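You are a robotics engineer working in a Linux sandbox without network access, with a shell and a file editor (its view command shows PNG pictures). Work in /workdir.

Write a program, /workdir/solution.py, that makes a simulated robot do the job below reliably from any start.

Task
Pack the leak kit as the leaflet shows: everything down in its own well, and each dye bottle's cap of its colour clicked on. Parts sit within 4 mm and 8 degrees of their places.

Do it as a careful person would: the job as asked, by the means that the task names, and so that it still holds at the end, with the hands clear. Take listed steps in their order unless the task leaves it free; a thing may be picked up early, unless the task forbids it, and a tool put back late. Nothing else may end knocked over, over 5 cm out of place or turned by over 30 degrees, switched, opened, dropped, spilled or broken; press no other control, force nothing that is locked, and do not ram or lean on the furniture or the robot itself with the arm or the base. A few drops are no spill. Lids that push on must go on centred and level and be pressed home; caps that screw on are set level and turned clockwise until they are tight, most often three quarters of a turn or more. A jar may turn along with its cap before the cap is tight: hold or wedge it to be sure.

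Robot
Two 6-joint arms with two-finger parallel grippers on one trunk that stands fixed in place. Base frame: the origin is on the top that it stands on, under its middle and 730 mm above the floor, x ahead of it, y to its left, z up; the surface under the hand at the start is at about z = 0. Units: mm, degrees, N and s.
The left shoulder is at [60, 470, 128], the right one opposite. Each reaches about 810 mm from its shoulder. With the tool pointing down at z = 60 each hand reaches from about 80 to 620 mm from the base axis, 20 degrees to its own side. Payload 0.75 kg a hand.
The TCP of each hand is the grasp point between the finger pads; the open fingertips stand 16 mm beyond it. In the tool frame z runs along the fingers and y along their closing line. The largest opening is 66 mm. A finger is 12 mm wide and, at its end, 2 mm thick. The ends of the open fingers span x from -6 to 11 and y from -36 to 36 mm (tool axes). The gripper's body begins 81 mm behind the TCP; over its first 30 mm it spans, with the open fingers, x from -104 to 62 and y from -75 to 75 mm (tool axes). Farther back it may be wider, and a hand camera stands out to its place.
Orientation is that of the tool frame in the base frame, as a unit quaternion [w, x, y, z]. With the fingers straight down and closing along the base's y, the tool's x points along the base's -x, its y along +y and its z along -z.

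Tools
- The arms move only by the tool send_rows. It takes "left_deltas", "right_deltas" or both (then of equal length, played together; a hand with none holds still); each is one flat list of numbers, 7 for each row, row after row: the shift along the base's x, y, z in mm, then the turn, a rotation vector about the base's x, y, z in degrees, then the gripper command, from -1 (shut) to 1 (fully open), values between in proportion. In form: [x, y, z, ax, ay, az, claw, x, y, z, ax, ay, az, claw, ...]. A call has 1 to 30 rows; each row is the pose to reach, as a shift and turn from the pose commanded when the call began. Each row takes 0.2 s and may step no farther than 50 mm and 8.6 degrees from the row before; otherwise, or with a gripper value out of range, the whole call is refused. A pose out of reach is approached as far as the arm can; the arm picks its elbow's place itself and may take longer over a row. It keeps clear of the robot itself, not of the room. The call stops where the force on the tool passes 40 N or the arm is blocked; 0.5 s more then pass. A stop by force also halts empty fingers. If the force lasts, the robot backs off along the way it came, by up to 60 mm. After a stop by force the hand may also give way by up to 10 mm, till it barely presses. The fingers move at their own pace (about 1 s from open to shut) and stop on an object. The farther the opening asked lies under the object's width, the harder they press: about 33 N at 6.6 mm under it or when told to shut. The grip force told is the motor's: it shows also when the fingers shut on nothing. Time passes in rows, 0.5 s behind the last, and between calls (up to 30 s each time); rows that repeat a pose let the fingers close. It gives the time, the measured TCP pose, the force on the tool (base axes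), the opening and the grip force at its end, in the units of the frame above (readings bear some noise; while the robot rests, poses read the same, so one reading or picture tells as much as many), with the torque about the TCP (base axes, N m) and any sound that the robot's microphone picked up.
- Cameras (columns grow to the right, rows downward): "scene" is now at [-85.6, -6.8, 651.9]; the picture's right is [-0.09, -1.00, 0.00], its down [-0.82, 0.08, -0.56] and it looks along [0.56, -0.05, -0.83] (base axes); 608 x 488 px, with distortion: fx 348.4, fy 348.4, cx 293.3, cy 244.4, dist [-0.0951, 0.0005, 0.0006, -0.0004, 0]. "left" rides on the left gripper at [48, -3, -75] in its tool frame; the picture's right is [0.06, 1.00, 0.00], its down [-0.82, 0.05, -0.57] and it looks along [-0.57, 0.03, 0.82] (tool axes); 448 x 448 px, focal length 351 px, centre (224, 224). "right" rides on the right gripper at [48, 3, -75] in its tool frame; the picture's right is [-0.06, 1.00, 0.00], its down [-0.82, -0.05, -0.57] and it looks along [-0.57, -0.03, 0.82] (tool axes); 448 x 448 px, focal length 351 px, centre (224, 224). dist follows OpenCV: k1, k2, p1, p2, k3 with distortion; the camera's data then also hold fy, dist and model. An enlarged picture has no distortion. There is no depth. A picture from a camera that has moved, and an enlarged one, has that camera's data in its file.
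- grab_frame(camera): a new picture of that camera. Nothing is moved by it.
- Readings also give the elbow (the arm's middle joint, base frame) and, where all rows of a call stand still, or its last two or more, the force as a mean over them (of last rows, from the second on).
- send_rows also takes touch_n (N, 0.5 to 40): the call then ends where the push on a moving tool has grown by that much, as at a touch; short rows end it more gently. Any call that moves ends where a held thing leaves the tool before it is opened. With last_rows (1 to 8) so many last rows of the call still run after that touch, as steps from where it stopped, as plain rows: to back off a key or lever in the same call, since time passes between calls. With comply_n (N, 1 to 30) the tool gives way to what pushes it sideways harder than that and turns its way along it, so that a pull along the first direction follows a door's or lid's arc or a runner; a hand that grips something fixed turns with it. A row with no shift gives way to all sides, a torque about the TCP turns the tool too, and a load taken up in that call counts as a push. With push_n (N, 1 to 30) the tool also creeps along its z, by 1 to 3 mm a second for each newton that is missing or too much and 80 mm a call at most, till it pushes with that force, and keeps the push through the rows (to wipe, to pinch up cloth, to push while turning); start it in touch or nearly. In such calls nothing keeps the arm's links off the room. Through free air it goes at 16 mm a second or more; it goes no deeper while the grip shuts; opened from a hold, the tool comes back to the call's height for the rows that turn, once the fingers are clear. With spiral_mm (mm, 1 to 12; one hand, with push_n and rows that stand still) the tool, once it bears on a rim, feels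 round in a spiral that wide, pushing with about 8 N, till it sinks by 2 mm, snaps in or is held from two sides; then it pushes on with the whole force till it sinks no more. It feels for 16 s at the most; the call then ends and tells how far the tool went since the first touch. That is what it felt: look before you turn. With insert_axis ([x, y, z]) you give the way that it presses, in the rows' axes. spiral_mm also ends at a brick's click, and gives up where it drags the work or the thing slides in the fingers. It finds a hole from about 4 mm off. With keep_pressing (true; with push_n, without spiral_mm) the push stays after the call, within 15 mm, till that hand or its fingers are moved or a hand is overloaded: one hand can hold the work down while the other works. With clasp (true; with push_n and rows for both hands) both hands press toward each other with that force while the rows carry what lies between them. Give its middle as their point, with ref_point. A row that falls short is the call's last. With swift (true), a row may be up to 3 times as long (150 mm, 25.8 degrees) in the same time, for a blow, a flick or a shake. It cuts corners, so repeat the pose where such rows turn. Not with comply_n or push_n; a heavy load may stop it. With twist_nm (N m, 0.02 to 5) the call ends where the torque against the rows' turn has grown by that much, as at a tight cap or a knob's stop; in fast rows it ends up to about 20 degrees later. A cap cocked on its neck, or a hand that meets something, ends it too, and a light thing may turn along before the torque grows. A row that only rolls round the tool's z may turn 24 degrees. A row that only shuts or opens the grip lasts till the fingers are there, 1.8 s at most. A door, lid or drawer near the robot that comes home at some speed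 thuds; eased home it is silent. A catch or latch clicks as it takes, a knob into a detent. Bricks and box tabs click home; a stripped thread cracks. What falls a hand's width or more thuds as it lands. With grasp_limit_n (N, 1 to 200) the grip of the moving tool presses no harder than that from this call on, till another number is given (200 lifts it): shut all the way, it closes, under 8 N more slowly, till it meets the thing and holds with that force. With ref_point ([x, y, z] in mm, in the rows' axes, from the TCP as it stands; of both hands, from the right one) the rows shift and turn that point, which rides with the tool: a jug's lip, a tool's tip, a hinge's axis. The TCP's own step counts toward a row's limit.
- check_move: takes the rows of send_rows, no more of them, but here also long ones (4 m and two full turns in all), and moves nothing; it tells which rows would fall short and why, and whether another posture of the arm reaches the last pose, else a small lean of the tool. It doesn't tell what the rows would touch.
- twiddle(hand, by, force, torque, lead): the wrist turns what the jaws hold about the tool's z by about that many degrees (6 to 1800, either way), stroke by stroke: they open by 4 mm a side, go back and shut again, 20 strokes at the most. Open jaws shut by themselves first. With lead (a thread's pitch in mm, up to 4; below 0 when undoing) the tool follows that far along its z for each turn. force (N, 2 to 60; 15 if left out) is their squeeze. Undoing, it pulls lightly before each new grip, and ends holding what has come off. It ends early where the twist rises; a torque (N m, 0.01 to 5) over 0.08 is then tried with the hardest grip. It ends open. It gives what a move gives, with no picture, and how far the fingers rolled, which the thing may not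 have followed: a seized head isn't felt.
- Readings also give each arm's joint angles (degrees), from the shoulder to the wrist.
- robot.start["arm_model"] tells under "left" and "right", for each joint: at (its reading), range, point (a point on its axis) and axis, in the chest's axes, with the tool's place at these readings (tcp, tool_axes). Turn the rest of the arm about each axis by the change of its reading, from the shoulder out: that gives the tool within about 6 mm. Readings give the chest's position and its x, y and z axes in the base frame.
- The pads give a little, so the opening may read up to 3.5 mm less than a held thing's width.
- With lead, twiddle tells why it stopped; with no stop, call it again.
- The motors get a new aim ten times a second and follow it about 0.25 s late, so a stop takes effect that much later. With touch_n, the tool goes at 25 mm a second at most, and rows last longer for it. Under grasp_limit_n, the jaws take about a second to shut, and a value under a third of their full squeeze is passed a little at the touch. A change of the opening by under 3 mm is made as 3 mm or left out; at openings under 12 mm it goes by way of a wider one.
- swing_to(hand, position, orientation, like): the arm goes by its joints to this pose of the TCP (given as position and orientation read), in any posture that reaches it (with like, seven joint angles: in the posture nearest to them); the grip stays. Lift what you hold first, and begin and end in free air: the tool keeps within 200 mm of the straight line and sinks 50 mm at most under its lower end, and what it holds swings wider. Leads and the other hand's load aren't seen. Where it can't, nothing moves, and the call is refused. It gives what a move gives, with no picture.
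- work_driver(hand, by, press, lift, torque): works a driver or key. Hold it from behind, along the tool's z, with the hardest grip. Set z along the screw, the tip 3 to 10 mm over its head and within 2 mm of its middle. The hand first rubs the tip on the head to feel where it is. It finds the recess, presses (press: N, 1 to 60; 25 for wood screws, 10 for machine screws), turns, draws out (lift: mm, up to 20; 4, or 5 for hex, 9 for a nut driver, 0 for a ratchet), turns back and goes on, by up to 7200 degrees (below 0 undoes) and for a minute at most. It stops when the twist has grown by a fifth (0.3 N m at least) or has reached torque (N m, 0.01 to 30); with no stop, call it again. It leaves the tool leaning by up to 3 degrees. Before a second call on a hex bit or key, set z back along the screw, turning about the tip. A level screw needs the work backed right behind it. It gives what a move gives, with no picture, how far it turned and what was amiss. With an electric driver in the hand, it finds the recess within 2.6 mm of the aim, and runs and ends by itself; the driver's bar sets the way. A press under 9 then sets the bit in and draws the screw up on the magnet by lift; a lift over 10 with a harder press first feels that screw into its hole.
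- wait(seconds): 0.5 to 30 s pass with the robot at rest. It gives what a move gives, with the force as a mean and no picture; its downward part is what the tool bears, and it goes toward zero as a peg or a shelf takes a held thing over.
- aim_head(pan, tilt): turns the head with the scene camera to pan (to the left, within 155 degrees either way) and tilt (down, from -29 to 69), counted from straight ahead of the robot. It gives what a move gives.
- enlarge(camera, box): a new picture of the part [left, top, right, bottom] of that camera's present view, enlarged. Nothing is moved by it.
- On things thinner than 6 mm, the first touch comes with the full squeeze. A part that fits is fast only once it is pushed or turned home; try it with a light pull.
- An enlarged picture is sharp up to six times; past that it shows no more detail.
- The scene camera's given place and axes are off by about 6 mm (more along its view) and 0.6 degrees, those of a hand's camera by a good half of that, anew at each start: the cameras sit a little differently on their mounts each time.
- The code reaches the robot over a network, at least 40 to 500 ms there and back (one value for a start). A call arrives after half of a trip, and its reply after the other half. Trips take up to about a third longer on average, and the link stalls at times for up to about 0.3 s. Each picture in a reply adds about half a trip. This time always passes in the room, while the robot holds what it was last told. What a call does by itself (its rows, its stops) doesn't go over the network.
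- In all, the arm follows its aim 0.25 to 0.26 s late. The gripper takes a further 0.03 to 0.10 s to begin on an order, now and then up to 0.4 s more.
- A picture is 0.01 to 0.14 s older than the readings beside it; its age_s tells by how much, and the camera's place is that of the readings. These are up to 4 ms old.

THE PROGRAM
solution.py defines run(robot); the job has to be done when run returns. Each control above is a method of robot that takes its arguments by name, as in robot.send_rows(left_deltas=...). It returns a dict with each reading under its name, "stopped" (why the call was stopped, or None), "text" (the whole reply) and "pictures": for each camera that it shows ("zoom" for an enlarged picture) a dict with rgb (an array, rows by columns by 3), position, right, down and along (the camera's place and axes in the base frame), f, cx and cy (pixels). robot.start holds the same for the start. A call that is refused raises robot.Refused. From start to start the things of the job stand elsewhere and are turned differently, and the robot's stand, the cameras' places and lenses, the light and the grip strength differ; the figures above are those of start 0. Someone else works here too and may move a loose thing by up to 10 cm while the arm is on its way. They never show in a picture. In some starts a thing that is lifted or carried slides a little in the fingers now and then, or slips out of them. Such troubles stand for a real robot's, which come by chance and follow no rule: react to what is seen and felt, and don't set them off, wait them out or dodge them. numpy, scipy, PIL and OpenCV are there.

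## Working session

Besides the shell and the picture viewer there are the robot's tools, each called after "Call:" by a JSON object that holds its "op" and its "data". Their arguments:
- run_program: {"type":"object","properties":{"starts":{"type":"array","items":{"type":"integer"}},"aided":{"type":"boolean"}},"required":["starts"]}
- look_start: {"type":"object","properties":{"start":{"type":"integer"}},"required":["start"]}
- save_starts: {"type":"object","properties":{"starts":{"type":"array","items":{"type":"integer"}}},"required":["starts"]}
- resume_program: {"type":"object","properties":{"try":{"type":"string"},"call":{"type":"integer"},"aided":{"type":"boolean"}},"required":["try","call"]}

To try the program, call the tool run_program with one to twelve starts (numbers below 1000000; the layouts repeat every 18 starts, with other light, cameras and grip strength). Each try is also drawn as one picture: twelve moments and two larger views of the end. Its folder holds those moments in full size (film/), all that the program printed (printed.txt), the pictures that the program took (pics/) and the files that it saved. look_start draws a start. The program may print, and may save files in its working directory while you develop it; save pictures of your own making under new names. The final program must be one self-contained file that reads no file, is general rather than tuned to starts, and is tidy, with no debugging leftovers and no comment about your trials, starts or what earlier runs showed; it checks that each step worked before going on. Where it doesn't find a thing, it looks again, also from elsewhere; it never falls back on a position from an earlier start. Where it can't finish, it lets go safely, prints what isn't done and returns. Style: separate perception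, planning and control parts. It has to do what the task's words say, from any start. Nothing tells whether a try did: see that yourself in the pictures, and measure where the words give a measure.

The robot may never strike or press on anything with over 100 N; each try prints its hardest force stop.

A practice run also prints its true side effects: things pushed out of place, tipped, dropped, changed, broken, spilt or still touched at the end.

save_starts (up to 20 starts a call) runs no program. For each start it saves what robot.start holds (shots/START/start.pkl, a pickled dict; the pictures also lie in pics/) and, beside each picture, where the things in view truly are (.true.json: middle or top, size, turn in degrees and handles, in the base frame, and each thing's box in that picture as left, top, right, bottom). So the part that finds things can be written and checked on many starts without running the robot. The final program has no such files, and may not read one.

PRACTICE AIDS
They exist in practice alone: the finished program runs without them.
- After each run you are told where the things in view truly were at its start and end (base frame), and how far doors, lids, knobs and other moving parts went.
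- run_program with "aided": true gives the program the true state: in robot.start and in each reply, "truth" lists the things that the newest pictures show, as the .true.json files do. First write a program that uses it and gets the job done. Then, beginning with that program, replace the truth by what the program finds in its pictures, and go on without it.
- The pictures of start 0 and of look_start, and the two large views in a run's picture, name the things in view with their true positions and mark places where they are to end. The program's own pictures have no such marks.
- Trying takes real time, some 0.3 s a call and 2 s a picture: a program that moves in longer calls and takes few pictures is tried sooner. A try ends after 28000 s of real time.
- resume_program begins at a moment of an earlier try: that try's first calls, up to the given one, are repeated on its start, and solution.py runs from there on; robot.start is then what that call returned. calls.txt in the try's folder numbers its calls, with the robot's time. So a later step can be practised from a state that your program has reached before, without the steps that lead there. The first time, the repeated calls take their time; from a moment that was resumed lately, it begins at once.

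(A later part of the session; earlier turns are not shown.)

```bash
cd /workdir; cat src/d_vision.py src/d_wsearch.py
```

```text
# ======================================================================================
# Perception: pictures, and fitting shapes to their edges
# ======================================================================================

def tones(rgb):
    """Colours as (red against green, yellow against blue, brightness), all blind to the light's strength."""
    log = np.log(np.asarray(rgb, np.float32) + 20)
    return log @ np.array([[.9, .45, .2], [-.9, .45, .2], [0, -.9, .2]], np.float32)


PAINT_TONES = tones(list(PAINTS.values()))
PALE, SHINY = (np.isin(list(PAINTS), names) for names in (['white', 'card', 'carton', 'unknown'], ['steel', 'grey', 'zinc']))


class View:
    """A picture without distortion, and the pose of its camera (x right, y down, z along the view)."""

    def __init__(self, picture, place=None):
        self.rgb, self.f = picture['rgb'], picture['f']
        self.centre = np.array([picture['cx'], picture['cy']]) - .5
        self.size = np.array(self.rgb.shape[1::-1])
        if place is None:
            axes = np.array([picture[k] for k in ('right', 'down', 'along')]).T
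            place = pose(picture['position'], Rotation.from_matrix(axes).as_matrix())
        self.place = place
        self.smooth = cv2.GaussianBlur(self.rgb.astype(np.float32), (0, 0), .7)
        self.tones = np.dstack([tones(self.smooth), np.clip((self.smooth[..., 1] - 215) / 25, 0, 1)])  # the last is glare

    @property
    def eye(self):
        return self.place[:3, 3]

    def project(self, points):
        local = (np.asarray(points, float) - self.eye) @ self.place[:3, :3]
        return local[..., :2] / np.maximum(local[..., 2:], 1e-3) * self.f + self.centre

    def rays(self, pixels):
        flat = (np.asarray(pixels, float) - self.centre) / self.f
        return unit(np.concatenate([flat, np.ones_like(flat[..., :1])], -1)) @ self.place[:3, :3].T

    def off_centre(self, points):
        return np.abs(self.project(points) / self.size - .5).max(-1)

    def shows(self, pixels, margin=3):
        return ((pixels > margin) & (pixels < self.size - 1 - margin)).all(-1)


def sample(image, pixels):
    pixels = pixels.astype(np.float32)
    return cv2.remap(image, pixels[..., 0], pixels[..., 1], cv2.INTER_LINEAR, borderMode=cv2.BORDER_REPLICATE)


class Contour:
    """The edges of a shape that should show in a view, each with the change of tone expected across it."""

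    def __init__(self, view, shape, T, around, most=700):
        self.view = view
        points, ways = shape.edges((view.eye - T[:3, 3]) @ T[:3, :3])
        keep = np.flatnonzero(view.shows(view.project(apply(T, points))))
        keep = keep[::len(keep) // (2 * most) + 1]
        self.points, self.ways = points[keep], ways[keep]
        pixels, normals, scale = self.project(T)
        step = normals * np.maximum(.45 * scale, 1.1)[:, None]
        depth, paint, which = (a.reshape(2, -1) for a in cast(
            [(shape, T)] + around, view.eye, view.rays(np.vstack([pixels - step, pixels + step]))))
        beyond = depth - np.linalg.norm(apply(T, self.points) - view.eye, axis=1)
        slack = 4 + 5 * np.maximum(.45, 1.1 / scale)
        seen = ((np.abs(beyond) < slack) & (which == 0)).any(0) & ((beyond > -slack) | (which == 0)).all(0)
        change = PAINT_TONES[paint[1]] - PAINT_TONES[paint[0]]
        seen &= (paint != PAINT['finger']).all(0)
        faint = (paint == PAINT['yellow']).all(0) & (np.ptp(np.minimum(beyond, 99), axis=0) > 6)
        alike = (np.linalg.norm(change[:, :2], axis=1) < .35) & (paint[0] != paint[1])
        fickle = faint | alike & (SHINY[paint].any(0) | PALE[paint].any(0) & (np.abs(change[:, 2]) < .33))
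        seen &= fickle | (np.linalg.norm(change, axis=1) > .12)
        self.points, self.ways, self.change = self.points[seen], self.ways[seen], change[seen]
        self.fickle, self.faint = fickle[seen], faint[seen]

    def project(self, T):
        """Where the edge points fall, the edges' normals there, and pixels per mm."""
        world = apply(T, self.points)
        pixels = self.view.project(world)
        along = unit(self.view.project(world + .1 * self.ways @ T[:3, :3].T) - pixels)
        return pixels, along[:, ::-1] * (1, -1), self.view.f / np.linalg.norm(world - self.view.eye, axis=1)

    def strength(self, pixels, normals, offsets):
        """How well the picture's change of tone matches the expected one, at these offsets across each edge."""
        line = pixels[:, None] + normals[:, None] * offsets[:, None]
        along, across = 1.2 * normals[:, None, ::-1] * (1, -1), 1.2 * normals[:, None]
        sides = [sum(sample(self.view.tones, line + k * along + side * across) for k in (-1, 1)) / 2 for side in (1, -1)]
        change, glare = (sides[0] - sides[1])[..., :3], np.maximum(*sides)[..., 3]
        expected = np.linalg.norm(self.change, axis=1)[:, None]
        match, size = np.maximum((change * self.change[:, None]).sum(-1) / (expected + 1e-6), 0), np.linalg.norm(change, axis=-1)
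        foreseen = match ** 3 / (size ** 2 + 1e-6) / (.15 + .3 * expected)
        return np.where(self.fickle[:, None], size / .2, np.maximum(foreseen, glare * np.minimum(size / .2, .5)))

    def excused(self, T):
        """Which edges may well not show: the faint ones, and those with glare on both sides."""
        pixels, normals, _ = self.project(T)
        glare = sample(self.view.tones, pixels[:, None] + normals[:, None] * np.array([[-3], [3]]))[..., 3]
        return self.faint | (glare.min(1) > .7)

    def search(self, T, reach):
        """The picture's edge next to each expected one: where it lies, and how far it can be trusted."""
        pixels, normals, scale = self.project(T)
        span = float(np.clip(reach * np.median(scale), 2.5, 70))
        offsets = np.linspace(-span, span, 2 * int(min(span, 30) + 1) + 1)
        strength = self.strength(pixels, normals, offsets)
        peak = (strength[:, 1:-1] >= strength[:, :-2]) & (strength[:, 1:-1] >= strength[:, 2:])
        liking = np.sqrt(strength[:, 1:-1]) * peak * np.exp(-(offsets[1:-1] / span) ** 2 * .7)
        best, rows = liking.argmax(1) + 1, np.arange(len(pixels))
        found = pixels + normals * offsets[best][:, None]
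        close = np.linspace(-2.5, 2.5, 11)
        for _ in range(2):
            colours = sample(self.view.smooth, found[:, None] + normals[:, None] * close[:, None])
            rise = np.maximum((np.diff(colours, axis=1) * (colours[:, -2] - colours[:, 1])[:, None]).sum(-1), 0) ** 2
            found = found + normals * (rise @ (close[1:] - .25) / (rise.sum(1) + 1e-6))[:, None]
        return found, np.clip((strength[rows, best] - .08) / .3, 0, 1) * peak.any(1) * self.view.shows(found)

    def slopes(self, T, pivot):
        """By how many mm each edge moves across itself with a shift (mm) and a turn (degrees) about pivot."""
        _, normals, scale = self.project(T)
        world = apply(T, self.points)
        local = (world - self.view.eye) @ self.view.place[:3, :3]
        slope = np.c_[normals, -(normals * local[:, :2]).sum(1) / local[:, 2]] * self.view.f / local[:, 2:]
        slope = slope @ self.view.place[:3, :3].T / scale[:, None]
        return np.c_[slope, np.radians(np.cross(world - pivot, slope))]

    def errors(self, T, found):
        """Distances (mm) to the found edges, and pixels per mm."""
        pixels, normals, scale = self.project(T)
        return ((found - pixels) * normals).sum(1) / scale, scale

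    def ballot(self, T, pivot, reach):
        """A function that tells, for many small moves, how many edges then fall within some slack of the picture's."""
        pixels, normals, scale = self.project(T)
        half = int(np.clip(1.5 * reach * np.median(scale) / 1.3, 5, 70))
        table = np.minimum(self.strength(pixels, normals, 1.3 * np.arange(-half, half + 1)) / .5, 1).astype(np.float32)
        table, rows = np.pad(table, ((0, 0), (1, 1))), np.arange(len(table))
        slopes = (self.slopes(T, pivot) * scale[:, None] / 1.3).T.astype(np.float32)

        def count(moves, slack):
            span = 2 * int(slack * np.median(scale) / 1.3) + 1
            soft = cv2.blur(cv2.dilate(table, np.ones((1, span), np.uint8)), (span + 2, 1))
            return soft[rows, np.clip(moves.astype(np.float32) @ slopes + half + 1.5, 0, 2 * half + 2).astype(np.int32)].sum(1)
        return count


class Fit:
    """A shape's pose, fitted to the edges in some views.

    spread is the doubt about the guess: three shifts (mm) and three turns (degrees) in the axes of the views' frame,
    or their covariance. quality is the share of the expected edges that the pictures bear out.
    """

    SCATTER = np.random.default_rng(0).normal(size=(900, 6)) * (np.arange(900) > 0)[:, None]

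    def __init__(self, views, shape, guess, around, spread, reach=4., pivot=None, most=700):
        self.views, self.shape, self.around, self.pivot = views, shape, around, shape.middle if pivot is None else pivot
        self.pose, self.quality, self.count, self.expected = guess, 0., 0, 0
        covariance = np.diag(np.square(spread, dtype=float)) if np.ndim(spread) == 1 else spread
        self.information = np.linalg.inv(covariance)
        if reach > 2 and self.trace(160):
            self.vote(covariance, reach)
        self.refine(guess, self.information, [r for r in (4.5, 3) if r < reach / 2.5] + [2, 1.3, .8, .6], most)

    def centre(self):
        return apply(self.pose, [self.pivot])[0]

    def move(self, step):
        self.pose = shifted(turned(self.pose, rot(step[3:]), self.centre()), step[:3])

    def trace(self, most):
        self.contours = [c for c in (Contour(v, self.shape, self.pose, self.around, most) for v in self.views) if len(c.points)]
        return sum(len(c.points) for c in self.contours) >= 12

    def vote(self, covariance, reach):
        """Tries many moves, ever closer round the best ones, and takes the one that the most edges agree with."""
        ballots = [c.ballot(self.pose, self.centre(), reach) for c in self.contours]
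        slopes = np.vstack([c.slopes(self.pose, self.centre()) for c in self.contours])
        scatter = self.SCATTER @ np.linalg.cholesky(covariance).T
        scatter *= min(1, .6 * reach / (scatter @ slopes.T).std())
        moves = scatter
        for shrink in (.45, .2, .08):
            votes = sum(count(moves, shrink * reach / 3) for count in ballots) / len(slopes)
            votes -= .012 * ((moves @ self.information) * moves).sum(1)
            best = moves[np.argsort(-votes)[:10]]
            moves = np.resize(best, scatter.shape) + shrink * scatter
        self.move(best[0])

    def refine(self, guess, prior, reaches, most):
        """Least squares on the nearest edges, looking ever less far for them."""
        for k, reach in enumerate(reaches):
            if k % 2 == 0 and not self.trace(most):
                return
            found, trust = zip(*[c.search(self.pose, reach) for c in self.contours])
            trust = np.concatenate(trust)
            slope = np.vstack([c.slopes(self.pose, self.centre()) for c in self.contours])
            for _ in range(3):
                error, scale = np.hstack([c.errors(self.pose, at) for c, at in zip(self.contours, found)])
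                width = np.maximum(.3 * reach, .6 / scale)
                weight = trust / (1 + (error / width) ** 2) ** 2 / (3 * width) ** 2
                self.information = prior + (slope.T * weight) @ slope
                strayed = np.r_[self.centre() - apply(guess, [self.pivot])[0], rotvec(self.pose @ inverse(guess))]
                self.move(np.linalg.solve(self.information, (slope.T * weight) @ error - prior @ strayed))
        self.good = (trust > .25) & (np.abs(error) < np.maximum(.45, 1.2 / scale))
        self.count = int(self.good.sum())
        self.expected = int((self.good | ~np.concatenate([c.excused(self.pose) for c in self.contours])).sum())
        self.quality = self.count / max(self.expected, 12)

    @property
    def merit(self):
        return 2 * self.count - self.expected


# ======================================================================================
# Perception: searching pictures for the case, the leaflet and the parts
# ======================================================================================

PLAIN = [PAINT[name] for name in ('mat', 'foam', 'table')]


class Survey:
    """A view at half its size, with how well the known bodies explain each of its pixels."""

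    def __init__(self, view, bodies, small_things=True):
        self.view, self.small_things, (width, height) = view, small_things, view.size // 2
        self.pixels = 2 * grid(range(width), range(height)) + .5
        self.rays = view.rays(self.pixels).reshape(-1, 3)
        self.depth, self.paint, _ = (a.reshape(height, width) for a in cast(bodies, view.eye, self.rays))
        small = cv2.resize(view.rgb[:2 * height, :2 * width], (int(width), int(height)), interpolation=cv2.INTER_AREA)
        self.tones, plain = tones(small), np.isin(self.paint, PLAIN)
        self.misfits, self.known = {}, np.where(self.paint == PAINT['unknown'], 3, 6).astype(np.float32)
        if small_things:
            span = np.clip(30 * view.f / np.median(np.minimum(self.depth, 1000)), 8, 100)
            usual = tones(cv2.medianBlur(small, 2 * int(span) + 1))
            self.known = np.minimum(self.known, (((self.tones - usual) / np.float32([.05, .07, .11])) ** 2).sum(-1))
        plain = plain if (self.paint == PAINT['mat']).mean() < .03 else self.paint == PAINT['mat']
        if plain.any():
            self.tones -= np.median(self.tones[plain] - PAINT_TONES[self.paint[plain]], 0)
        self.explain(self.paint)
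        self.known[self.paint == PAINT['finger']] = 0

    def misfit(self, paint):
        """How unlike a paint each pixel is; shade and glare make a colour paler, but keep its hue."""
        if paint not in self.misfits:
            tone = PAINT_TONES[paint]
            strength, hue = np.linalg.norm(tone[:2]), unit(tone[:2])
            axes = np.array([np.r_[hue, 0] / (.12 + .25 * strength), np.r_[-hue[1], hue[0], 0] / (.06 + .08 * strength), Z / .27])
            axes *= 2 if paint in PLAIN else 1
            self.misfits[paint] = np.minimum((((self.tones - tone) @ axes.T.astype(np.float32)) ** 2).sum(-1), 9)
        return self.misfits[paint]

    def explain(self, paints):
        for paint in np.unique(paints[paints >= 0]):
            near = cv2.dilate((paints == paint).astype(np.uint8), np.ones((3, 3), np.uint8)) > 0
            self.known[near] = np.minimum(self.known, self.misfit(paint))[near]

    def add(self, shape, T):
        """Takes one more body as known, with all that lies within its outline."""
        depth, paint, _ = (a.reshape(self.depth.shape) for a in cast([(shape, T)], self.view.eye, self.rays))
        inside = depth < self.depth
        self.explain(np.where(inside, paint, -1))
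        self.known[inside], self.depth[inside] = 0, depth[inside]

    def unexplained(self, points, size):
        """Whether anything that is not yet known shows at these points, or within size of them."""
        pixels = self.view.project(points)
        span = int(size * self.view.f / np.median(np.linalg.norm(points - self.view.eye, axis=1)) / 2) + 1
        u, v = np.clip(pixels / 2, 0, self.view.size // 2 - 1).astype(int).T
        return self.view.shows(pixels, 8) & (cv2.blur(self.known, (span, span))[v, u] >= 1.2 * self.small_things - 1e-3)

    def sweep(self, shape, T, shifts):
        """How much better the pixels are explained with the shape at T moved by each of the shifts, less what stays
        unexplained round its outline."""
        view, middles = self.view, apply(T, [shape.middle])[0] + shifts
        far = ((middles - view.eye) @ view.place[:3, 2:3]).astype(np.float32)
        size = np.sort(shape.high - shape.low)
        steps = np.arange(-1.3 * shape.reach, 1.3 * shape.reach, np.sqrt(size[1] * size[2]) / 11) * 1.2 * view.f / far.mean()
        offsets = grid(steps, steps).reshape(-1, 2).astype(np.float32)
        depth, paints, which = cast([(shape, shifted(T, shifts.mean(0)))], view.eye,
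                                    view.rays(view.project(middles.mean(0)) + offsets))
        inside = which == 0
        ring = cv2.dilate(inside.astype(np.uint8).reshape(len(steps), -1), np.ones((3, 3), np.uint8)).ravel() > inside
        centres = view.project(middles).astype(np.float32)

        def cells(mask):
            return tuple(np.clip((centres[:, k:k + 1] + far.mean() / far * offsets[mask, k]) / 2 + .25, 0,
                                 self.known.shape[1 - k] - 1).astype(np.int32) for k in (1, 0))

        kinds, layer, counts = np.unique(paints[inside], return_inverse=True, return_counts=True)
        v, u = cells(inside)
        gains = np.array([self.known - self.misfit(paint) for paint in kinds])[layer, v, u]
        weights = counts[layer] ** -.5 / np.sqrt(counts).sum()
        if not self.small_things:
            return gains @ weights
        away = np.linalg.norm(middles - view.eye, axis=1)[:, None] + depth[inside] - np.linalg.norm(middles.mean(0) - view.eye)
        return (gains * (self.depth[v, u] > away - 12)) @ weights - .4 * self.known[cells(ring)].mean(1)


def likely_poses(surveys, shape, poses, places, count, apart):
    """The best (score, pose, view) triples for a shape at these poses moved to these places, some way apart."""
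    found, middle = [], places + apply(poses[0], [shape.middle])[0] * Z
    nearest = np.argmin([survey.view.off_centre(middle) for survey in surveys], 0)
    for k, survey in enumerate(surveys):
        here = places[(nearest == k) & survey.unexplained(middle, shape.reach)]
        for T in poses if len(here) else ():
            scores = survey.sweep(shape, T, here)
            for _ in range(4):
                best = scores.argmax()
                found.append((scores[best], shifted(T, here[best]), survey.view))
                scores[np.linalg.norm(here - here[best], axis=1) < apart] = -np.inf
    found.sort(key=lambda triple: -triple[0])
    kept = []
    for triple in found:
        near = [other for other in kept if np.linalg.norm(apply(other[1] - triple[1], [shape.middle])) < apart]
        if len(kept) < count and len(near) < 3 and all(np.abs(other[1] - triple[1])[:3, :3].max() > .3 for other in near):
            kept.append(triple)
    return kept


class Overview:
    """The scene camera, its pose set right by the case that stands level on the mat."""

    def __init__(self, robot):
        self.robot, self.fix = robot, np.eye(4)
        self.aim(0)

    def aim(self, pan):
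        self.robot.aim_head(pan=float(pan), tilt=50.)
        self.whole = self.robot.grab_frame(camera='scene')['pictures']['scene']

    def look(self, centre, radius):
        """An enlarged view of what lies within radius of a point."""
        whole = View(self.whole)
        local = (np.asarray(centre) - whole.eye) @ whole.place[:3, :3]
        flat, (k1, k2) = local[:2] / local[2], self.whole['dist'][:2]
        half = np.minimum(radius / local[2] * whole.f * whole.size / whole.size[1], whole.size / 2 - 1)
        middle = flat * (1 + k1 * (flat @ flat) + k2 * (flat @ flat) ** 2) * whole.f + whole.centre
        middle = np.clip(middle, half, whole.size - half)
        view = View(self.robot.enlarge(camera='scene', box=np.r_[middle - half, middle + half].tolist())['pictures']['zoom'])
        view.place = self.fix @ view.place
        return view


RESTING, ASKEW = np.array([6, 6, 1, 1, 1, 12.]), np.array([6, 6, 6, 12, 12, 12.])


def best_fit(views, part, guess, around, spread, reach):
    """Fits a part; one that looks much the same from both ends is tried both ways round."""
    guesses = [guess] + [guess @ turned(np.eye(4), about(0, 180), part.middle)] * (part.bottle is not None)
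    return max((Fit(views, part.shape, T, around, spread, reach) for T in guesses), key=lambda fit: fit.merit)


class Finder:
    """Keeps the world's poses in step with what the scene camera shows."""

    def __init__(self, world, overview):
        self.world, self.overview = world, overview

    def find_case(self):
        world, view = self.world, self.overview.look([460, 0, FOAM_TOP], 330)
        ground = [(world.fixtures[0], pose([460, y, FOAM_TOP])) for y in (-150, 150)]
        places = np.insert(grid(range(330, 620, 10), range(-250, 251, 10)).reshape(-1, 2), 2, FOAM_TOP, 1)
        guesses = likely_poses([Survey(view, ground, False)], world.case_shape, spin(2, np.arange(0, 360, 10)), places, 4, 40)
        fit = max((Fit([view], world.case_shape, T, ground, [12, 12, 8, .6, .6, 5], 20) for _, T, _ in guesses),
                  key=lambda fit: fit.quality)
        fit = Fit([view], world.case_shape, fit.pose, [(shape, fit.pose) for shape in world.fixtures], [8, 8, 8, .6, .6, 2], 3)
        if fit.quality > .6:
            world.case = pose(np.r_[fit.pose[:2, 3], FOAM_TOP], about(2, heading(fit.pose[:3, 0])))
            self.overview.fix = world.case @ inverse(fit.pose) @ self.overview.fix
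        return world.case is not None

    def find_leaflet(self):
        world, view = self.world, self.overview.look([200, 0, 80], 400)
        around, shape = world.bodies(world.leaflet_shape), world.leaflet_shape
        places = np.insert(grid(range(100, 300, 8), range(-240, 241, 8)).reshape(-1, 2), 2, 0, 1)
        guesses = likely_poses([Survey(view, around, False)], shape, spin(2, pitches(35, 5)), places, 8, 20)
        fit = max((Fit([view], shape, T, around, [15, 40, 1, .2, .2, 4], 40) for _, T, _ in guesses), key=lambda fit: fit.quality)
        if fit.quality > .7:
            world.leaflet = fit.pose
        return fit.quality > .7

    def panorama(self):
        return [self.overview.look(centre, 235) for centre in apply(self.world.case, [(0, y, -20) for y in (-300, 0, 300)])]

    def review(self, parts, arms):
        """Forgets those of these parts that are in plain view of the camera, but no longer where they were."""
        views, gone = self.panorama(), []
        for part in parts:
            view = min(views, key=lambda view: view.off_centre(part.centre()))
            fit = Fit([view], part.shape, part.pose, self.world.bodies(part.shape) + arms, [2, 2, 1.5, 2, 2, 4], 3)
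            bare = len(Contour(view, part.shape, part.pose, []).points)
            if fit.quality < .33 and fit.expected > .5 * bare:
                gone.append(part)
        for part in gone:
            part.pose = None
        return gone

    def inventory(self, views, arms, thorough):
        """Searches the views for the parts whose place isn't known: the surest finds first, to rule out their looks."""
        world = self.world
        surveys = [Survey(view, world.bodies(*[part.shape for part in world.parts]) + arms) for view in views]
        for part in world.parts:
            for survey in surveys if part.pose is not None else ():
                survey.add(part.shape, part.pose)
        found = []
        for least in (.68, .55, .42):
            for part in sorted(world.missing(), key=lambda part: part.drab):
                fit = self.search(part, surveys, arms, part.rests if thorough else part.rests[:part.usual], thorough, least)
                if fit:
                    part.pose, found = fit.pose, found + [part]
                    for survey in surveys:
                        survey.add(part.shape, part.pose)
        return found

    def search(self, part, surveys, arms, rests, thorough, least):
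        """Looks for a part that rests in one of these ways; gives the best fit, if it is of the least quality."""
        world, around = self.world, self.world.bodies(part.shape) + arms
        for T in [world.case @ home for home in part.homes]:
            view = min((survey.view for survey in surveys), key=lambda view: view.off_centre(T[:3, 3]))
            fit = Fit([view], part.shape, T, around, [1.5, 5, 1, 1, 1, 1.5], 6)
            if fit.quality > least - .2 and fit.count > 25:
                return fit
        guesses = []
        for rest in rests:
            poses = spin(2, part.headings(rest, 20)) @ rest
            guesses += likely_poses(surveys, part.shape, poses, world.ground(thorough), 6 if least > .6 else 12, 15)
        best, merit = None, 0
        for score, T, view in sorted(guesses, key=lambda triple: -triple[0])[:8 if least > .6 else 16]:
            for spread in [RESTING, ASKEW][:1 + thorough] if score > 0 and score / 8 + .9 > merit else ():
                fit = Fit([view], part.shape, T, around, spread, 8)
                if fit.quality > least and fit.count > 15 and fit.quality + score / 8 - .1 * (spread is ASKEW) > merit:
                    best, merit = fit, fit.quality + score / 8 - .1 * (spread is ASKEW)
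        return best

    def inspect(self, part, arms):
        """Sharpens a part's pose in an enlarged view."""
        view = self.overview.look(part.centre(), 95)
        fit = best_fit([view], part, part.pose, self.world.bodies(part.shape) + arms, [3, 3, 1, 3, 3, 8], 4)
        if fit.quality > .45:
            part.pose = fit.pose
```

```bash
cd /workdir; cat src/e_kin.py src/f_plan.py
```

```text
# ======================================================================================
# Kinematics, and their calibration against what the hand's camera sees
# ======================================================================================

class Kinematics:
    """One arm: as its readings tell it (nominal), and as it truly stands (tool, camera).

    The true arm differs by an offset in each joint, and by the seats of the shoulder and of the camera.
    """

    LOW, HIGH = np.array([-100, -70, 21, -105, 14, -171]), np.array([100, 68.5, 150, 105, 122, 171])
    GIVE = np.array([1, 1, 3, 3, 2, 1.4])
    DOUBT = np.r_[np.full(6, 2.), 8, 8, 8, .6, .6, .6, 3.5, 3.5, 3.5, .4, .4, .4]
    FLANGE = np.array([[0, 0, 1], [0, 1, 0], [-1, 0, 0.]])

    def __init__(self, model, chest, mount):
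        points = np.array(model['point']) + chest
        self.shoulder, self.side, self.mount = points[1], np.sign(points[1, 1]), mount
        upper = points[3] - points[1]
        self.upper, self.fore = np.linalg.norm(upper), np.linalg.norm(points[5] - points[3])
        self.hand = np.linalg.norm(np.array(model['tcp']) + chest - points[5])
        self.crook = angle_between(upper, Z) * np.sign(upper[:2] @ (points[5] - points[3])[:2]) - model['at'][1]
        self.errors, self.covariance, self.sightings = np.zeros(18), np.diag(self.DOUBT ** 2), []

    def nominal(self, q):
        """The tool's pose, the elbow and the wrist."""
        q = np.asarray(q, float)
        waist = about(2, -self.side * q[..., 0])
        elbow = self.shoulder + (waist @ about(1, q[..., 1] + self.crook))[..., 2] * self.upper
        fore = waist @ about(1, q[..., 1] + q[..., 2] - 90)
        wrist = elbow + fore[..., 0] * self.fore
        turn = (fore @ about(0, -self.side * q[..., 3]) @ about(1, q[..., 4]) @ about(0, -self.side * q[..., 5])
                @ self.FLANGE)
        return pose(wrist + turn[..., 2] * self.hand, turn), elbow, wrist

    def stand(self, errors):
        return pose(self.shoulder) @ twist(errors[6:12]) @ pose(-self.shoulder)

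    def tool(self, q, errors=None):
        errors = self.errors if errors is None else errors
        return self.stand(errors) @ self.nominal(q + errors[:6])[0]

    def limbs(self, q):
        """The tool's pose, the elbow and the wrist as they truly stand, for an array of postures."""
        stand, (T, elbow, wrist) = self.stand(self.errors), self.nominal(q + self.errors[:6])
        return stand @ T, apply(stand, elbow), apply(stand, wrist)

    def lens(self, errors=None):
        """The camera's pose in the tool frame."""
        return self.mount @ twist((self.errors if errors is None else errors)[12:])

    def solve(self, T, leeway=0.):
        """The joint readings that put the tool at the poses T, and whether they are within the limits and a leeway."""
        T = inverse(self.stand(self.errors)) @ T
        wrist = T[..., :3, 3] - T[..., :3, 2] * self.hand - self.shoulder
        far, out = np.linalg.norm(wrist, axis=-1), np.hypot(wrist[..., 0], wrist[..., 1])
        cosine = (self.upper ** 2 + far ** 2 - self.fore ** 2) / (2 * self.upper * far)
        lean = np.arctan2(out, wrist[..., 2]) - np.arccos(np.clip(cosine, -1, 1))
        pitch = np.degrees(np.arctan2(self.upper * np.cos(lean) - wrist[..., 2], out - self.upper * np.sin(lean)))
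        bearing, lift = np.degrees(np.arctan2(wrist[..., 1], wrist[..., 0])), np.degrees(lean) - self.crook
        m = np.swapaxes(about(2, bearing) @ about(1, pitch), -1, -2) @ T[..., :3, :3] @ self.FLANGE.T
        rolls = -self.side * np.degrees([np.arctan2(m[..., 1, 0], -m[..., 2, 0]), np.arctan2(m[..., 0, 1], m[..., 0, 2])])
        q = np.stack([-self.side * bearing, lift, pitch + 90 - lift, rolls[0],
                      np.degrees(np.arccos(np.clip(m[..., 0, 0], -1, 1))), rolls[1]], -1) - self.errors[:6]
        return q, (cosine < 1) & ((q > self.LOW - leeway * self.GIVE) & (q < self.HIGH + leeway * self.GIVE)).all(-1)

    def parking(self):
        """A posture out of the way of the work and of the scene camera."""
        return self.solve(pose([300, self.side * 600, 240], about(2, self.side * 28) @ DOWN))[0]

    def jacobian(self, q, point=(0, 0, 0)):
        """Shift and turn of a point of the tool for a degree of each joint."""
        return difference(self.nominal(q + .01 * np.eye(6))[0] @ pose(point), self.nominal(q)[0] @ pose(point)).T / .01

    def doubt(self, q, point):
        """The covariance of the shift and turn by which things at a point are seen wrong from a posture."""
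        lever = pose(apply(inverse(self.tool(q) @ self.lens()), [point])[0])
        poses = np.array([self.tool(q, errors) @ self.lens(errors) @ lever for errors in self.errors + .01 * np.eye(19, 18)])
        slope = difference(poses[:-1], poses[-1]).T / .01
        return slope @ self.covariance @ slope.T + np.diag([.8, .8, .8, .2, .2, .2]) ** 2

    def learn(self, q, seen, about_point, covariance):
        """Refits the errors, given one more true camera pose with the covariance of its shift and turn about a point."""
        floor = np.diag([.3, .3, .3, .08, .08, .08]) ** 2
        lever = pose(apply(inverse(seen), [about_point])[0])
        self.sightings.append((q, seen @ lever, lever, np.linalg.cholesky(np.linalg.inv(covariance + floor)).T))
        joints, targets, levers, weights = (np.array(a) for a in zip(*self.sightings))

        def misfit(errors):
            return (weights @ difference(self.tool(joints, errors) @ self.lens(errors) @ levers, targets)[..., None])[..., 0]

        trust = np.ones(len(joints))
        for _ in range(4):
            now = misfit(self.errors)
            slope = np.stack([(misfit(self.errors + .01 * e) - now) / .01 for e in np.eye(18)], -1)
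            normal = np.einsum('n,nki,nkj->ij', trust, slope, slope) + np.diag(self.DOUBT ** -2)
            pull = np.einsum('n,nki,nk->i', trust, slope, now) + self.errors / self.DOUBT ** 2
            self.errors = self.errors - np.linalg.solve(normal, pull)
            trust = 1 / (1 + (misfit(self.errors) ** 2).sum(1) / 40)
        self.covariance = np.linalg.inv(normal)


# ======================================================================================
# Planning: clearance, routes, and the choice of arm, grasp and stopover
# ======================================================================================

class Space:
    """The free space round one arm."""

    ENOUGH = 22.
    FINGER_MARGINS = np.tile(1 + (Gripper.TIP[2] - Gripper.SECTIONS[:, 0]) / 14, 10)

    def __init__(self, world, kin):
        self.world, self.kin = world, kin

    def gaps(self, q, opening, left_out=(), held=None, enough=ENOUGH):
        """The least room (mm) round the arm in each posture; held is a part with its pose in the tool frame."""
        T, elbow, wrist = self.kin.limbs(q)
        across, shares = unit(np.cross(Z, wrist - self.kin.shoulder))[:, None], np.linspace(0, 1, 9)[1:, None]
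        upper = self.kin.shoulder + (elbow - self.kin.shoulder)[:, None] * shares[2:]
        fore = elbow[:, None] + (wrist - elbow)[:, None] * shares
        links = [link + side * across * half for side in (1, -1) for link, half in ((upper, 28), (fore, 30 - 22 * shares))]
        points = [apply(T, Gripper.fingers(opening)), apply(T, Gripper.BALLS[:, :3])] + links
        radii = [self.FINGER_MARGINS, Gripper.BALLS[:, 3], np.full(28, 36.)]
        if held:
            points, radii = points + [apply(T @ held[1], held[0].skin)], radii + [np.ones(len(held[0].skin))]
        points, radii = np.concatenate(points, 1).reshape(-1, 3), np.tile(np.concatenate(radii), len(q))
        low, high, room = points - radii[:, None], points + radii[:, None], np.full(len(points), enough)
        for shape, place in self.world.bodies(*left_out):
            corners = apply(place, shape.corners)
            near = np.flatnonzero(low[:, 2] < corners[:, 2].max() + enough)
            for k in (1, 0):
                near = near[(low[near, k] < corners[:, k].max() + enough) & (high[near, k] > corners[:, k].min() - enough)]
            if len(near):
                away = shape.distance((points[near] - place[:3, 3]) @ place[:3, :3], radii[near] + enough)
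                room[near] = np.minimum(room[near], away - radii[near])
        own = np.linalg.norm(apply(T, Gripper.BALLS[:, :3])[..., :2] - self.kin.shoulder[:2], axis=-1).min(1) - 85
        return np.minimum(room.reshape(len(q), -1).min(1), own)

    def route(self, start, goal, opening, left_out=(), held=None, margin=14.):
        """The corners of a short free path between two postures, or None."""
        nodes = [start, goal]
        for q in (start, goal):
            T = self.kin.tool(q)
            ways = np.array([Z, unit(Z - T[:3, 2]), -T[:3, 2]])
            raised, ok = self.kin.solve(shifted(T, np.vstack([ways * 35, ways * 80])))
            nodes += list(raised[ok]) + [q - (0, lift, 0, 0, 0, 0) for lift in (7, 15, 28)]
        random = np.random.default_rng(0)
        between = start + (goal - start) * random.uniform(-.1, 1.1, (40, 6)) + random.normal(size=(40, 6)) * (8, 6, 10, 10, 12, 0)
        nodes = np.vstack([nodes, between - np.outer(random.uniform(0, 35, 40), np.eye(6)[1])])
        nodes[2:] = np.clip(nodes[2:], self.kin.LOW, self.kin.HIGH)
        room = self.gaps(nodes, opening, left_out, held, margin + 1)
        ends = self.kin.tool(nodes[:2])[:, :3, 3]

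        def needed(q):
            gone = np.linalg.norm(self.kin.tool(q)[:, None, :3, 3] - ends, axis=-1)
            return np.minimum(margin, (np.minimum(room[:2], margin) - 1.5 + .2 * gone).min(1))

        nodes = nodes[room > needed(nodes)]
        lengths = np.linalg.norm((nodes[:, None] - nodes) * (8, 8, 6, 3, 3, 2), axis=-1)
        costs, checked = lengths + 25, set()
        for _ in range(200):
            before = dijkstra(costs, indices=0, return_predecessors=True)[1]
            if before[1] < 0:
                return None
            path = [1]
            while path[0] != 0:
                path.insert(0, before[path[0]])
            for a, b in zip(path, path[1:]):
                q = np.linspace(nodes[a], nodes[b], int(lengths[a, b] / 12) + 3)
                if (a, b) not in checked and (self.gaps(q, opening, left_out, held, margin + 1) < needed(q)).any():
                    costs[a, b] = costs[b, a] = 0
                    break
                checked.add((a, b))
            else:
                return nodes[path[1:]]
        return None

    def strain(self, T):
        """The postures for these tool poses, and how awkward they are (inf where the arm can't take them)."""
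        q, ok = self.kin.solve(T)
        spare = np.minimum(q - self.kin.LOW, self.kin.HIGH - q)
        cost = (np.maximum(1 - spare / (5, 5, 20, 10, 12, 10), 0) ** 2).sum(-1) * 3
        return q, np.where(ok, cost, np.inf)


class Move:
    """A carry: the arm, its grasp (the tool in the part's frame), the part's pose at the end, and the tool's then."""

    def __init__(self, cost, arm=None, index=None, target=None, tool=None, final=False):
        self.cost, self.arm, self.index, self.target, self.tool, self.final = cost, arm, index, target, tool, final


class Planner:
    """Chooses how a part gets to its seat: in one carry, or with a stopover for a new grasp."""

    BACK, STOPOVER = 60., 9.

    def __init__(self, world, spaces):
        self.world, self.spaces, self.slack = world, spaces, 0.

    def reach(self, arm, tools, rise, back):
        """Postures at each tool pose, above it and behind it, and a cost that knows nothing of obstacles."""
        space = self.spaces[arm]
        q, strain = space.strain(np.stack([tools, shifted(tools, rise * Z), tools @ pose(-back * Z)]))
        tilt, sight = angle_between(tools[..., :3, 2], -Z), angle_between((tools @ space.kin.mount)[..., :3, 2], -Z)
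        cost = strain.max(0) + (tilt / 40) ** 2 + 3 * tools[..., 2, 1] ** 2 + (np.maximum(sight - 45, 0) / 25) ** 2
        return q, np.where((np.ptp(q, axis=0).max(-1) < 45) & (tilt < 88), cost, np.inf)

    def rate(self, arm, part, tools, openings, rise, back):
        """The cost of these tool poses at a part, the fingers being that far open."""
        cost, down = np.full(tools.shape[:-2], np.inf), tools[..., 2, 2] < 0
        q, costs = self.reach(arm, tools[down], rise, back)
        openings, room = np.broadcast_to(openings, cost.shape)[down], np.full(len(costs), Space.ENOUGH)
        for postures, spare in zip(q, (0, 0, 3)):
            ok = np.flatnonzero(np.isfinite(costs))
            for some in np.array_split(ok, len(ok) // 1500 + 1) if len(ok) else ():
                room[some] = np.minimum(room[some], self.spaces[arm].gaps(postures[some], openings[some], [part.shape]) - spare)
            costs[room < -self.slack] = np.inf
        cost[down] = costs + 4 * np.exp(-np.maximum(room, -5) / 2.5)
        return cost

    def picks(self, arm, part, T, grasps):
        """For each grasp the least cost of taking the part from the pose T, and the tool's pose then."""
        tools = T @ part.spins[:, None] @ grasps.poses
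        cost = self.rate(arm, part, tools, grasps.openings, 10, self.BACK)
        return cost.min(0), tools[cost.argmin(0), np.arange(len(grasps.poses))]

    def places(self, arm, part, T, grasps, final):
        """For each grasp the least cost of setting the part down at the pose T, and the tool's pose when it lets go."""
        costs, poses = np.full(len(grasps.poses), np.inf), np.zeros(grasps.poses.shape)
        for lift in np.unique(np.linspace(0, part.drop, 4)) if final else [0]:
            todo = np.flatnonzero(costs > .3 * lift + 1.5)
            tools = shifted(T, lift * Z) @ part.spins[:, None] @ grasps.poses[todo]
            cost = self.rate(arm, part, tools, grasps.releases[todo], final * part.depth - lift + 10, 35) + .3 * lift
            better = cost.min(0) < costs[todo]
            costs[todo[better]], poses[todo[better]] = cost.min(0)[better], tools[cost.argmin(0), np.arange(len(todo))][better]
        return costs, poses

    def first_move(self, part):
        """The arm, the tool's pose and the grasp to take the part with, or None."""
        taken = {arm: self.picks(arm, part, part.pose, part.grasps) for arm in self.spaces}
        move = self.carry(part, part.grasps, {arm: taken[arm][0] + part.grasps.costs for arm in self.spaces})
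        if np.isfinite(move.cost):
            return move.arm, taken[move.arm][1][move.index], part.grasps[move.index]
        return None

    def awkward_move(self, part):
        """The same for a part that can't be taken well: any hold will do to bring it to a better place."""
        grasps = part.skewed_grasps()
        taken = {arm: self.picks(arm, part, part.pose, grasps) for arm in self.spaces}
        arm = min(taken, key=lambda arm: (taken[arm][0] + grasps.costs).min())
        k = (taken[arm][0] + grasps.costs).argmin()
        return (arm, taken[arm][1][k], grasps[k]) if np.isfinite(taken[arm][0][k]) else None

    def carry(self, part, grasps, costs, anywhere=False):
        """The cheapest way on for a part that is held by one of these grasps, at these costs for each arm."""
        seat, best = self.world.seat(part), Move(np.inf)

        def consider(target, final, onward):
            nonlocal best
            for arm, cost in costs.items():
                ok = np.flatnonzero(cost + onward < best.cost)
                if len(ok):
                    more, tools = self.places(arm, part, target, grasps[ok], final)
                    k = (cost[ok] + more).argmin()
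                    move = Move(cost[ok[k]] + more[k] + onward, arm, ok[k], target, tools[k], final)
                    best = move if move.cost < best.cost else best

        consider(seat, True, 0)
        if best.cost > self.STOPOVER + 3 and any(np.isfinite(cost).any() for cost in costs.values()):
            lasts = {arm: self.places(arm, part, seat, part.grasps, True)[0] + part.grasps.costs for arm in self.spaces}
            for T, bound in self.stopovers(part, [(grasps, costs)] + [(part.grasps, lasts)] * (not anywhere)):
                if bound + self.STOPOVER < best.cost:
                    onward = [30.] * anywhere
                    for arm, cost in lasts.items():
                        ok = np.flatnonzero(np.isfinite(cost))
                        onward += list(cost[ok] + self.picks(arm, part, T, part.grasps[ok])[0]) if len(ok) else []
                    consider(T, False, self.STOPOVER + min(onward, default=np.inf))
        return best

    def resting_poses(self, part, rest, arms):
        """Poses on the mat or on the foam where the part rests safely, with room round it, in reach of these arms."""
        world = self.world
        local = np.vstack([grid(np.arange(-100, 170, 22), np.arange(-396, 397, 22)).reshape(-1, 2),
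                           grid(np.arange(-84, 85, 7), np.arange(-140, 141, 7)).reshape(-1, 2)])
        spots = apply(world.case, np.insert(local, 2, 0, 1))
        spots[:, 2] = world.level(spots[:, :2])
        body = apply(rest, part.skin)
        foot, body = (np.linalg.norm(points[:, :2], axis=1).max() for points in (body[body[:, 2] < body[:, 2].min() + 1.5], body))
        lying = abs(rest[2, 2]) < .99
        rim = local[:, None] + circle(foot + 5 if lying else foot - 1, 0, 4)[0][:, :2]
        hollow = np.any([well.holds(rim) for well in FOAM.wells], 0) | ((np.abs(rim) > FOAM.half - 2).any(-1) & (spots[:, 2:] > MAT_TOP))
        hollow |= lying & np.any([well.holds(local) for well in FOAM.wells], 0)[:, None]
        room = np.where(hollow.mean(1) > (0 if lying else .2), -1, 25.)
        ring = spots[:, None] + np.vstack([circle(r, 3, 12)[0] for r in (body, body / 2)])
        for shape, T in world.bodies(part.shape, *world.fixtures[:2]):
            gaps = shape.distance(apply(inverse(T), ring.reshape(-1, 3)), 25).reshape(len(spots), -1).min(1)
            room = np.minimum(room, np.where((shape is world.case_shape) & (spots[:, 2] > MAT_TOP), 12, gaps))
        far = [np.min([np.linalg.norm(spots[:, :2] - self.spaces[arm].kin.shoulder[:2], axis=1) for arm in side], 0) for side in arms]
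        cost = np.maximum(np.abs(np.array(far) - 440) - 60, 0).max(0) / 25 - room / 8 + 10 * hollow.mean(1)
        cost += np.linalg.norm(spots - world.seat(part)[:3, 3], axis=1) / 150 + np.where(room < 5, np.inf, 0)
        chosen = []
        while len(chosen) < 24 and np.isfinite(cost.min()):
            chosen.append(spots[cost.argmin()])
            cost[np.linalg.norm(spots - chosen[-1], axis=1) < 25] = np.inf
        return (pose(np.reshape(chosen, (-1, 3)))[:, None] @ spin(2, part.headings(rest, 30)) @ rest).reshape(-1, 4, 4)

    def stopovers(self, part, legs):
        """Poses to rest the part in, the most promising first, each with a lower bound of the cost of the legs."""
        legs = [(grasps, {arm: cost for arm, cost in costs.items() if np.isfinite(cost).any()}) for grasps, costs in legs]
        if not all(costs for _, costs in legs):
            return []
        poses = np.vstack([self.resting_poses(part, rest, [costs for _, costs in legs]) for rest in part.steady])
        bounds = np.zeros(len(poses))
        for grasps, costs in legs:
            alive, least = np.flatnonzero(np.isfinite(bounds)), np.full(len(poses), np.inf)
            for arm, cost in costs.items():
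                few = np.argsort(cost)[:np.isfinite(cost).sum()]
                for k in few[::len(few) // 16 + 1]:
                    tools = poses[alive, None] @ part.spins @ grasps.poses[k]
                    level = (tools[..., 2, 2] < -.2) & (np.abs(tools[..., 2, 1]) < .45)
                    reach = np.full(level.shape, np.inf)
                    reach[level] = self.reach(arm, tools[level], 10, self.BACK)[1]
                    least[alive] = np.minimum(least[alive], reach.min(1) + cost[k])
            bounds += least
        order = np.argsort(bounds)[:np.isfinite(bounds).sum()]
        return [(poses[k], bounds[k] + .5) for k in np.r_[order[:20], order[20::len(order) // 30 + 1]]]
```

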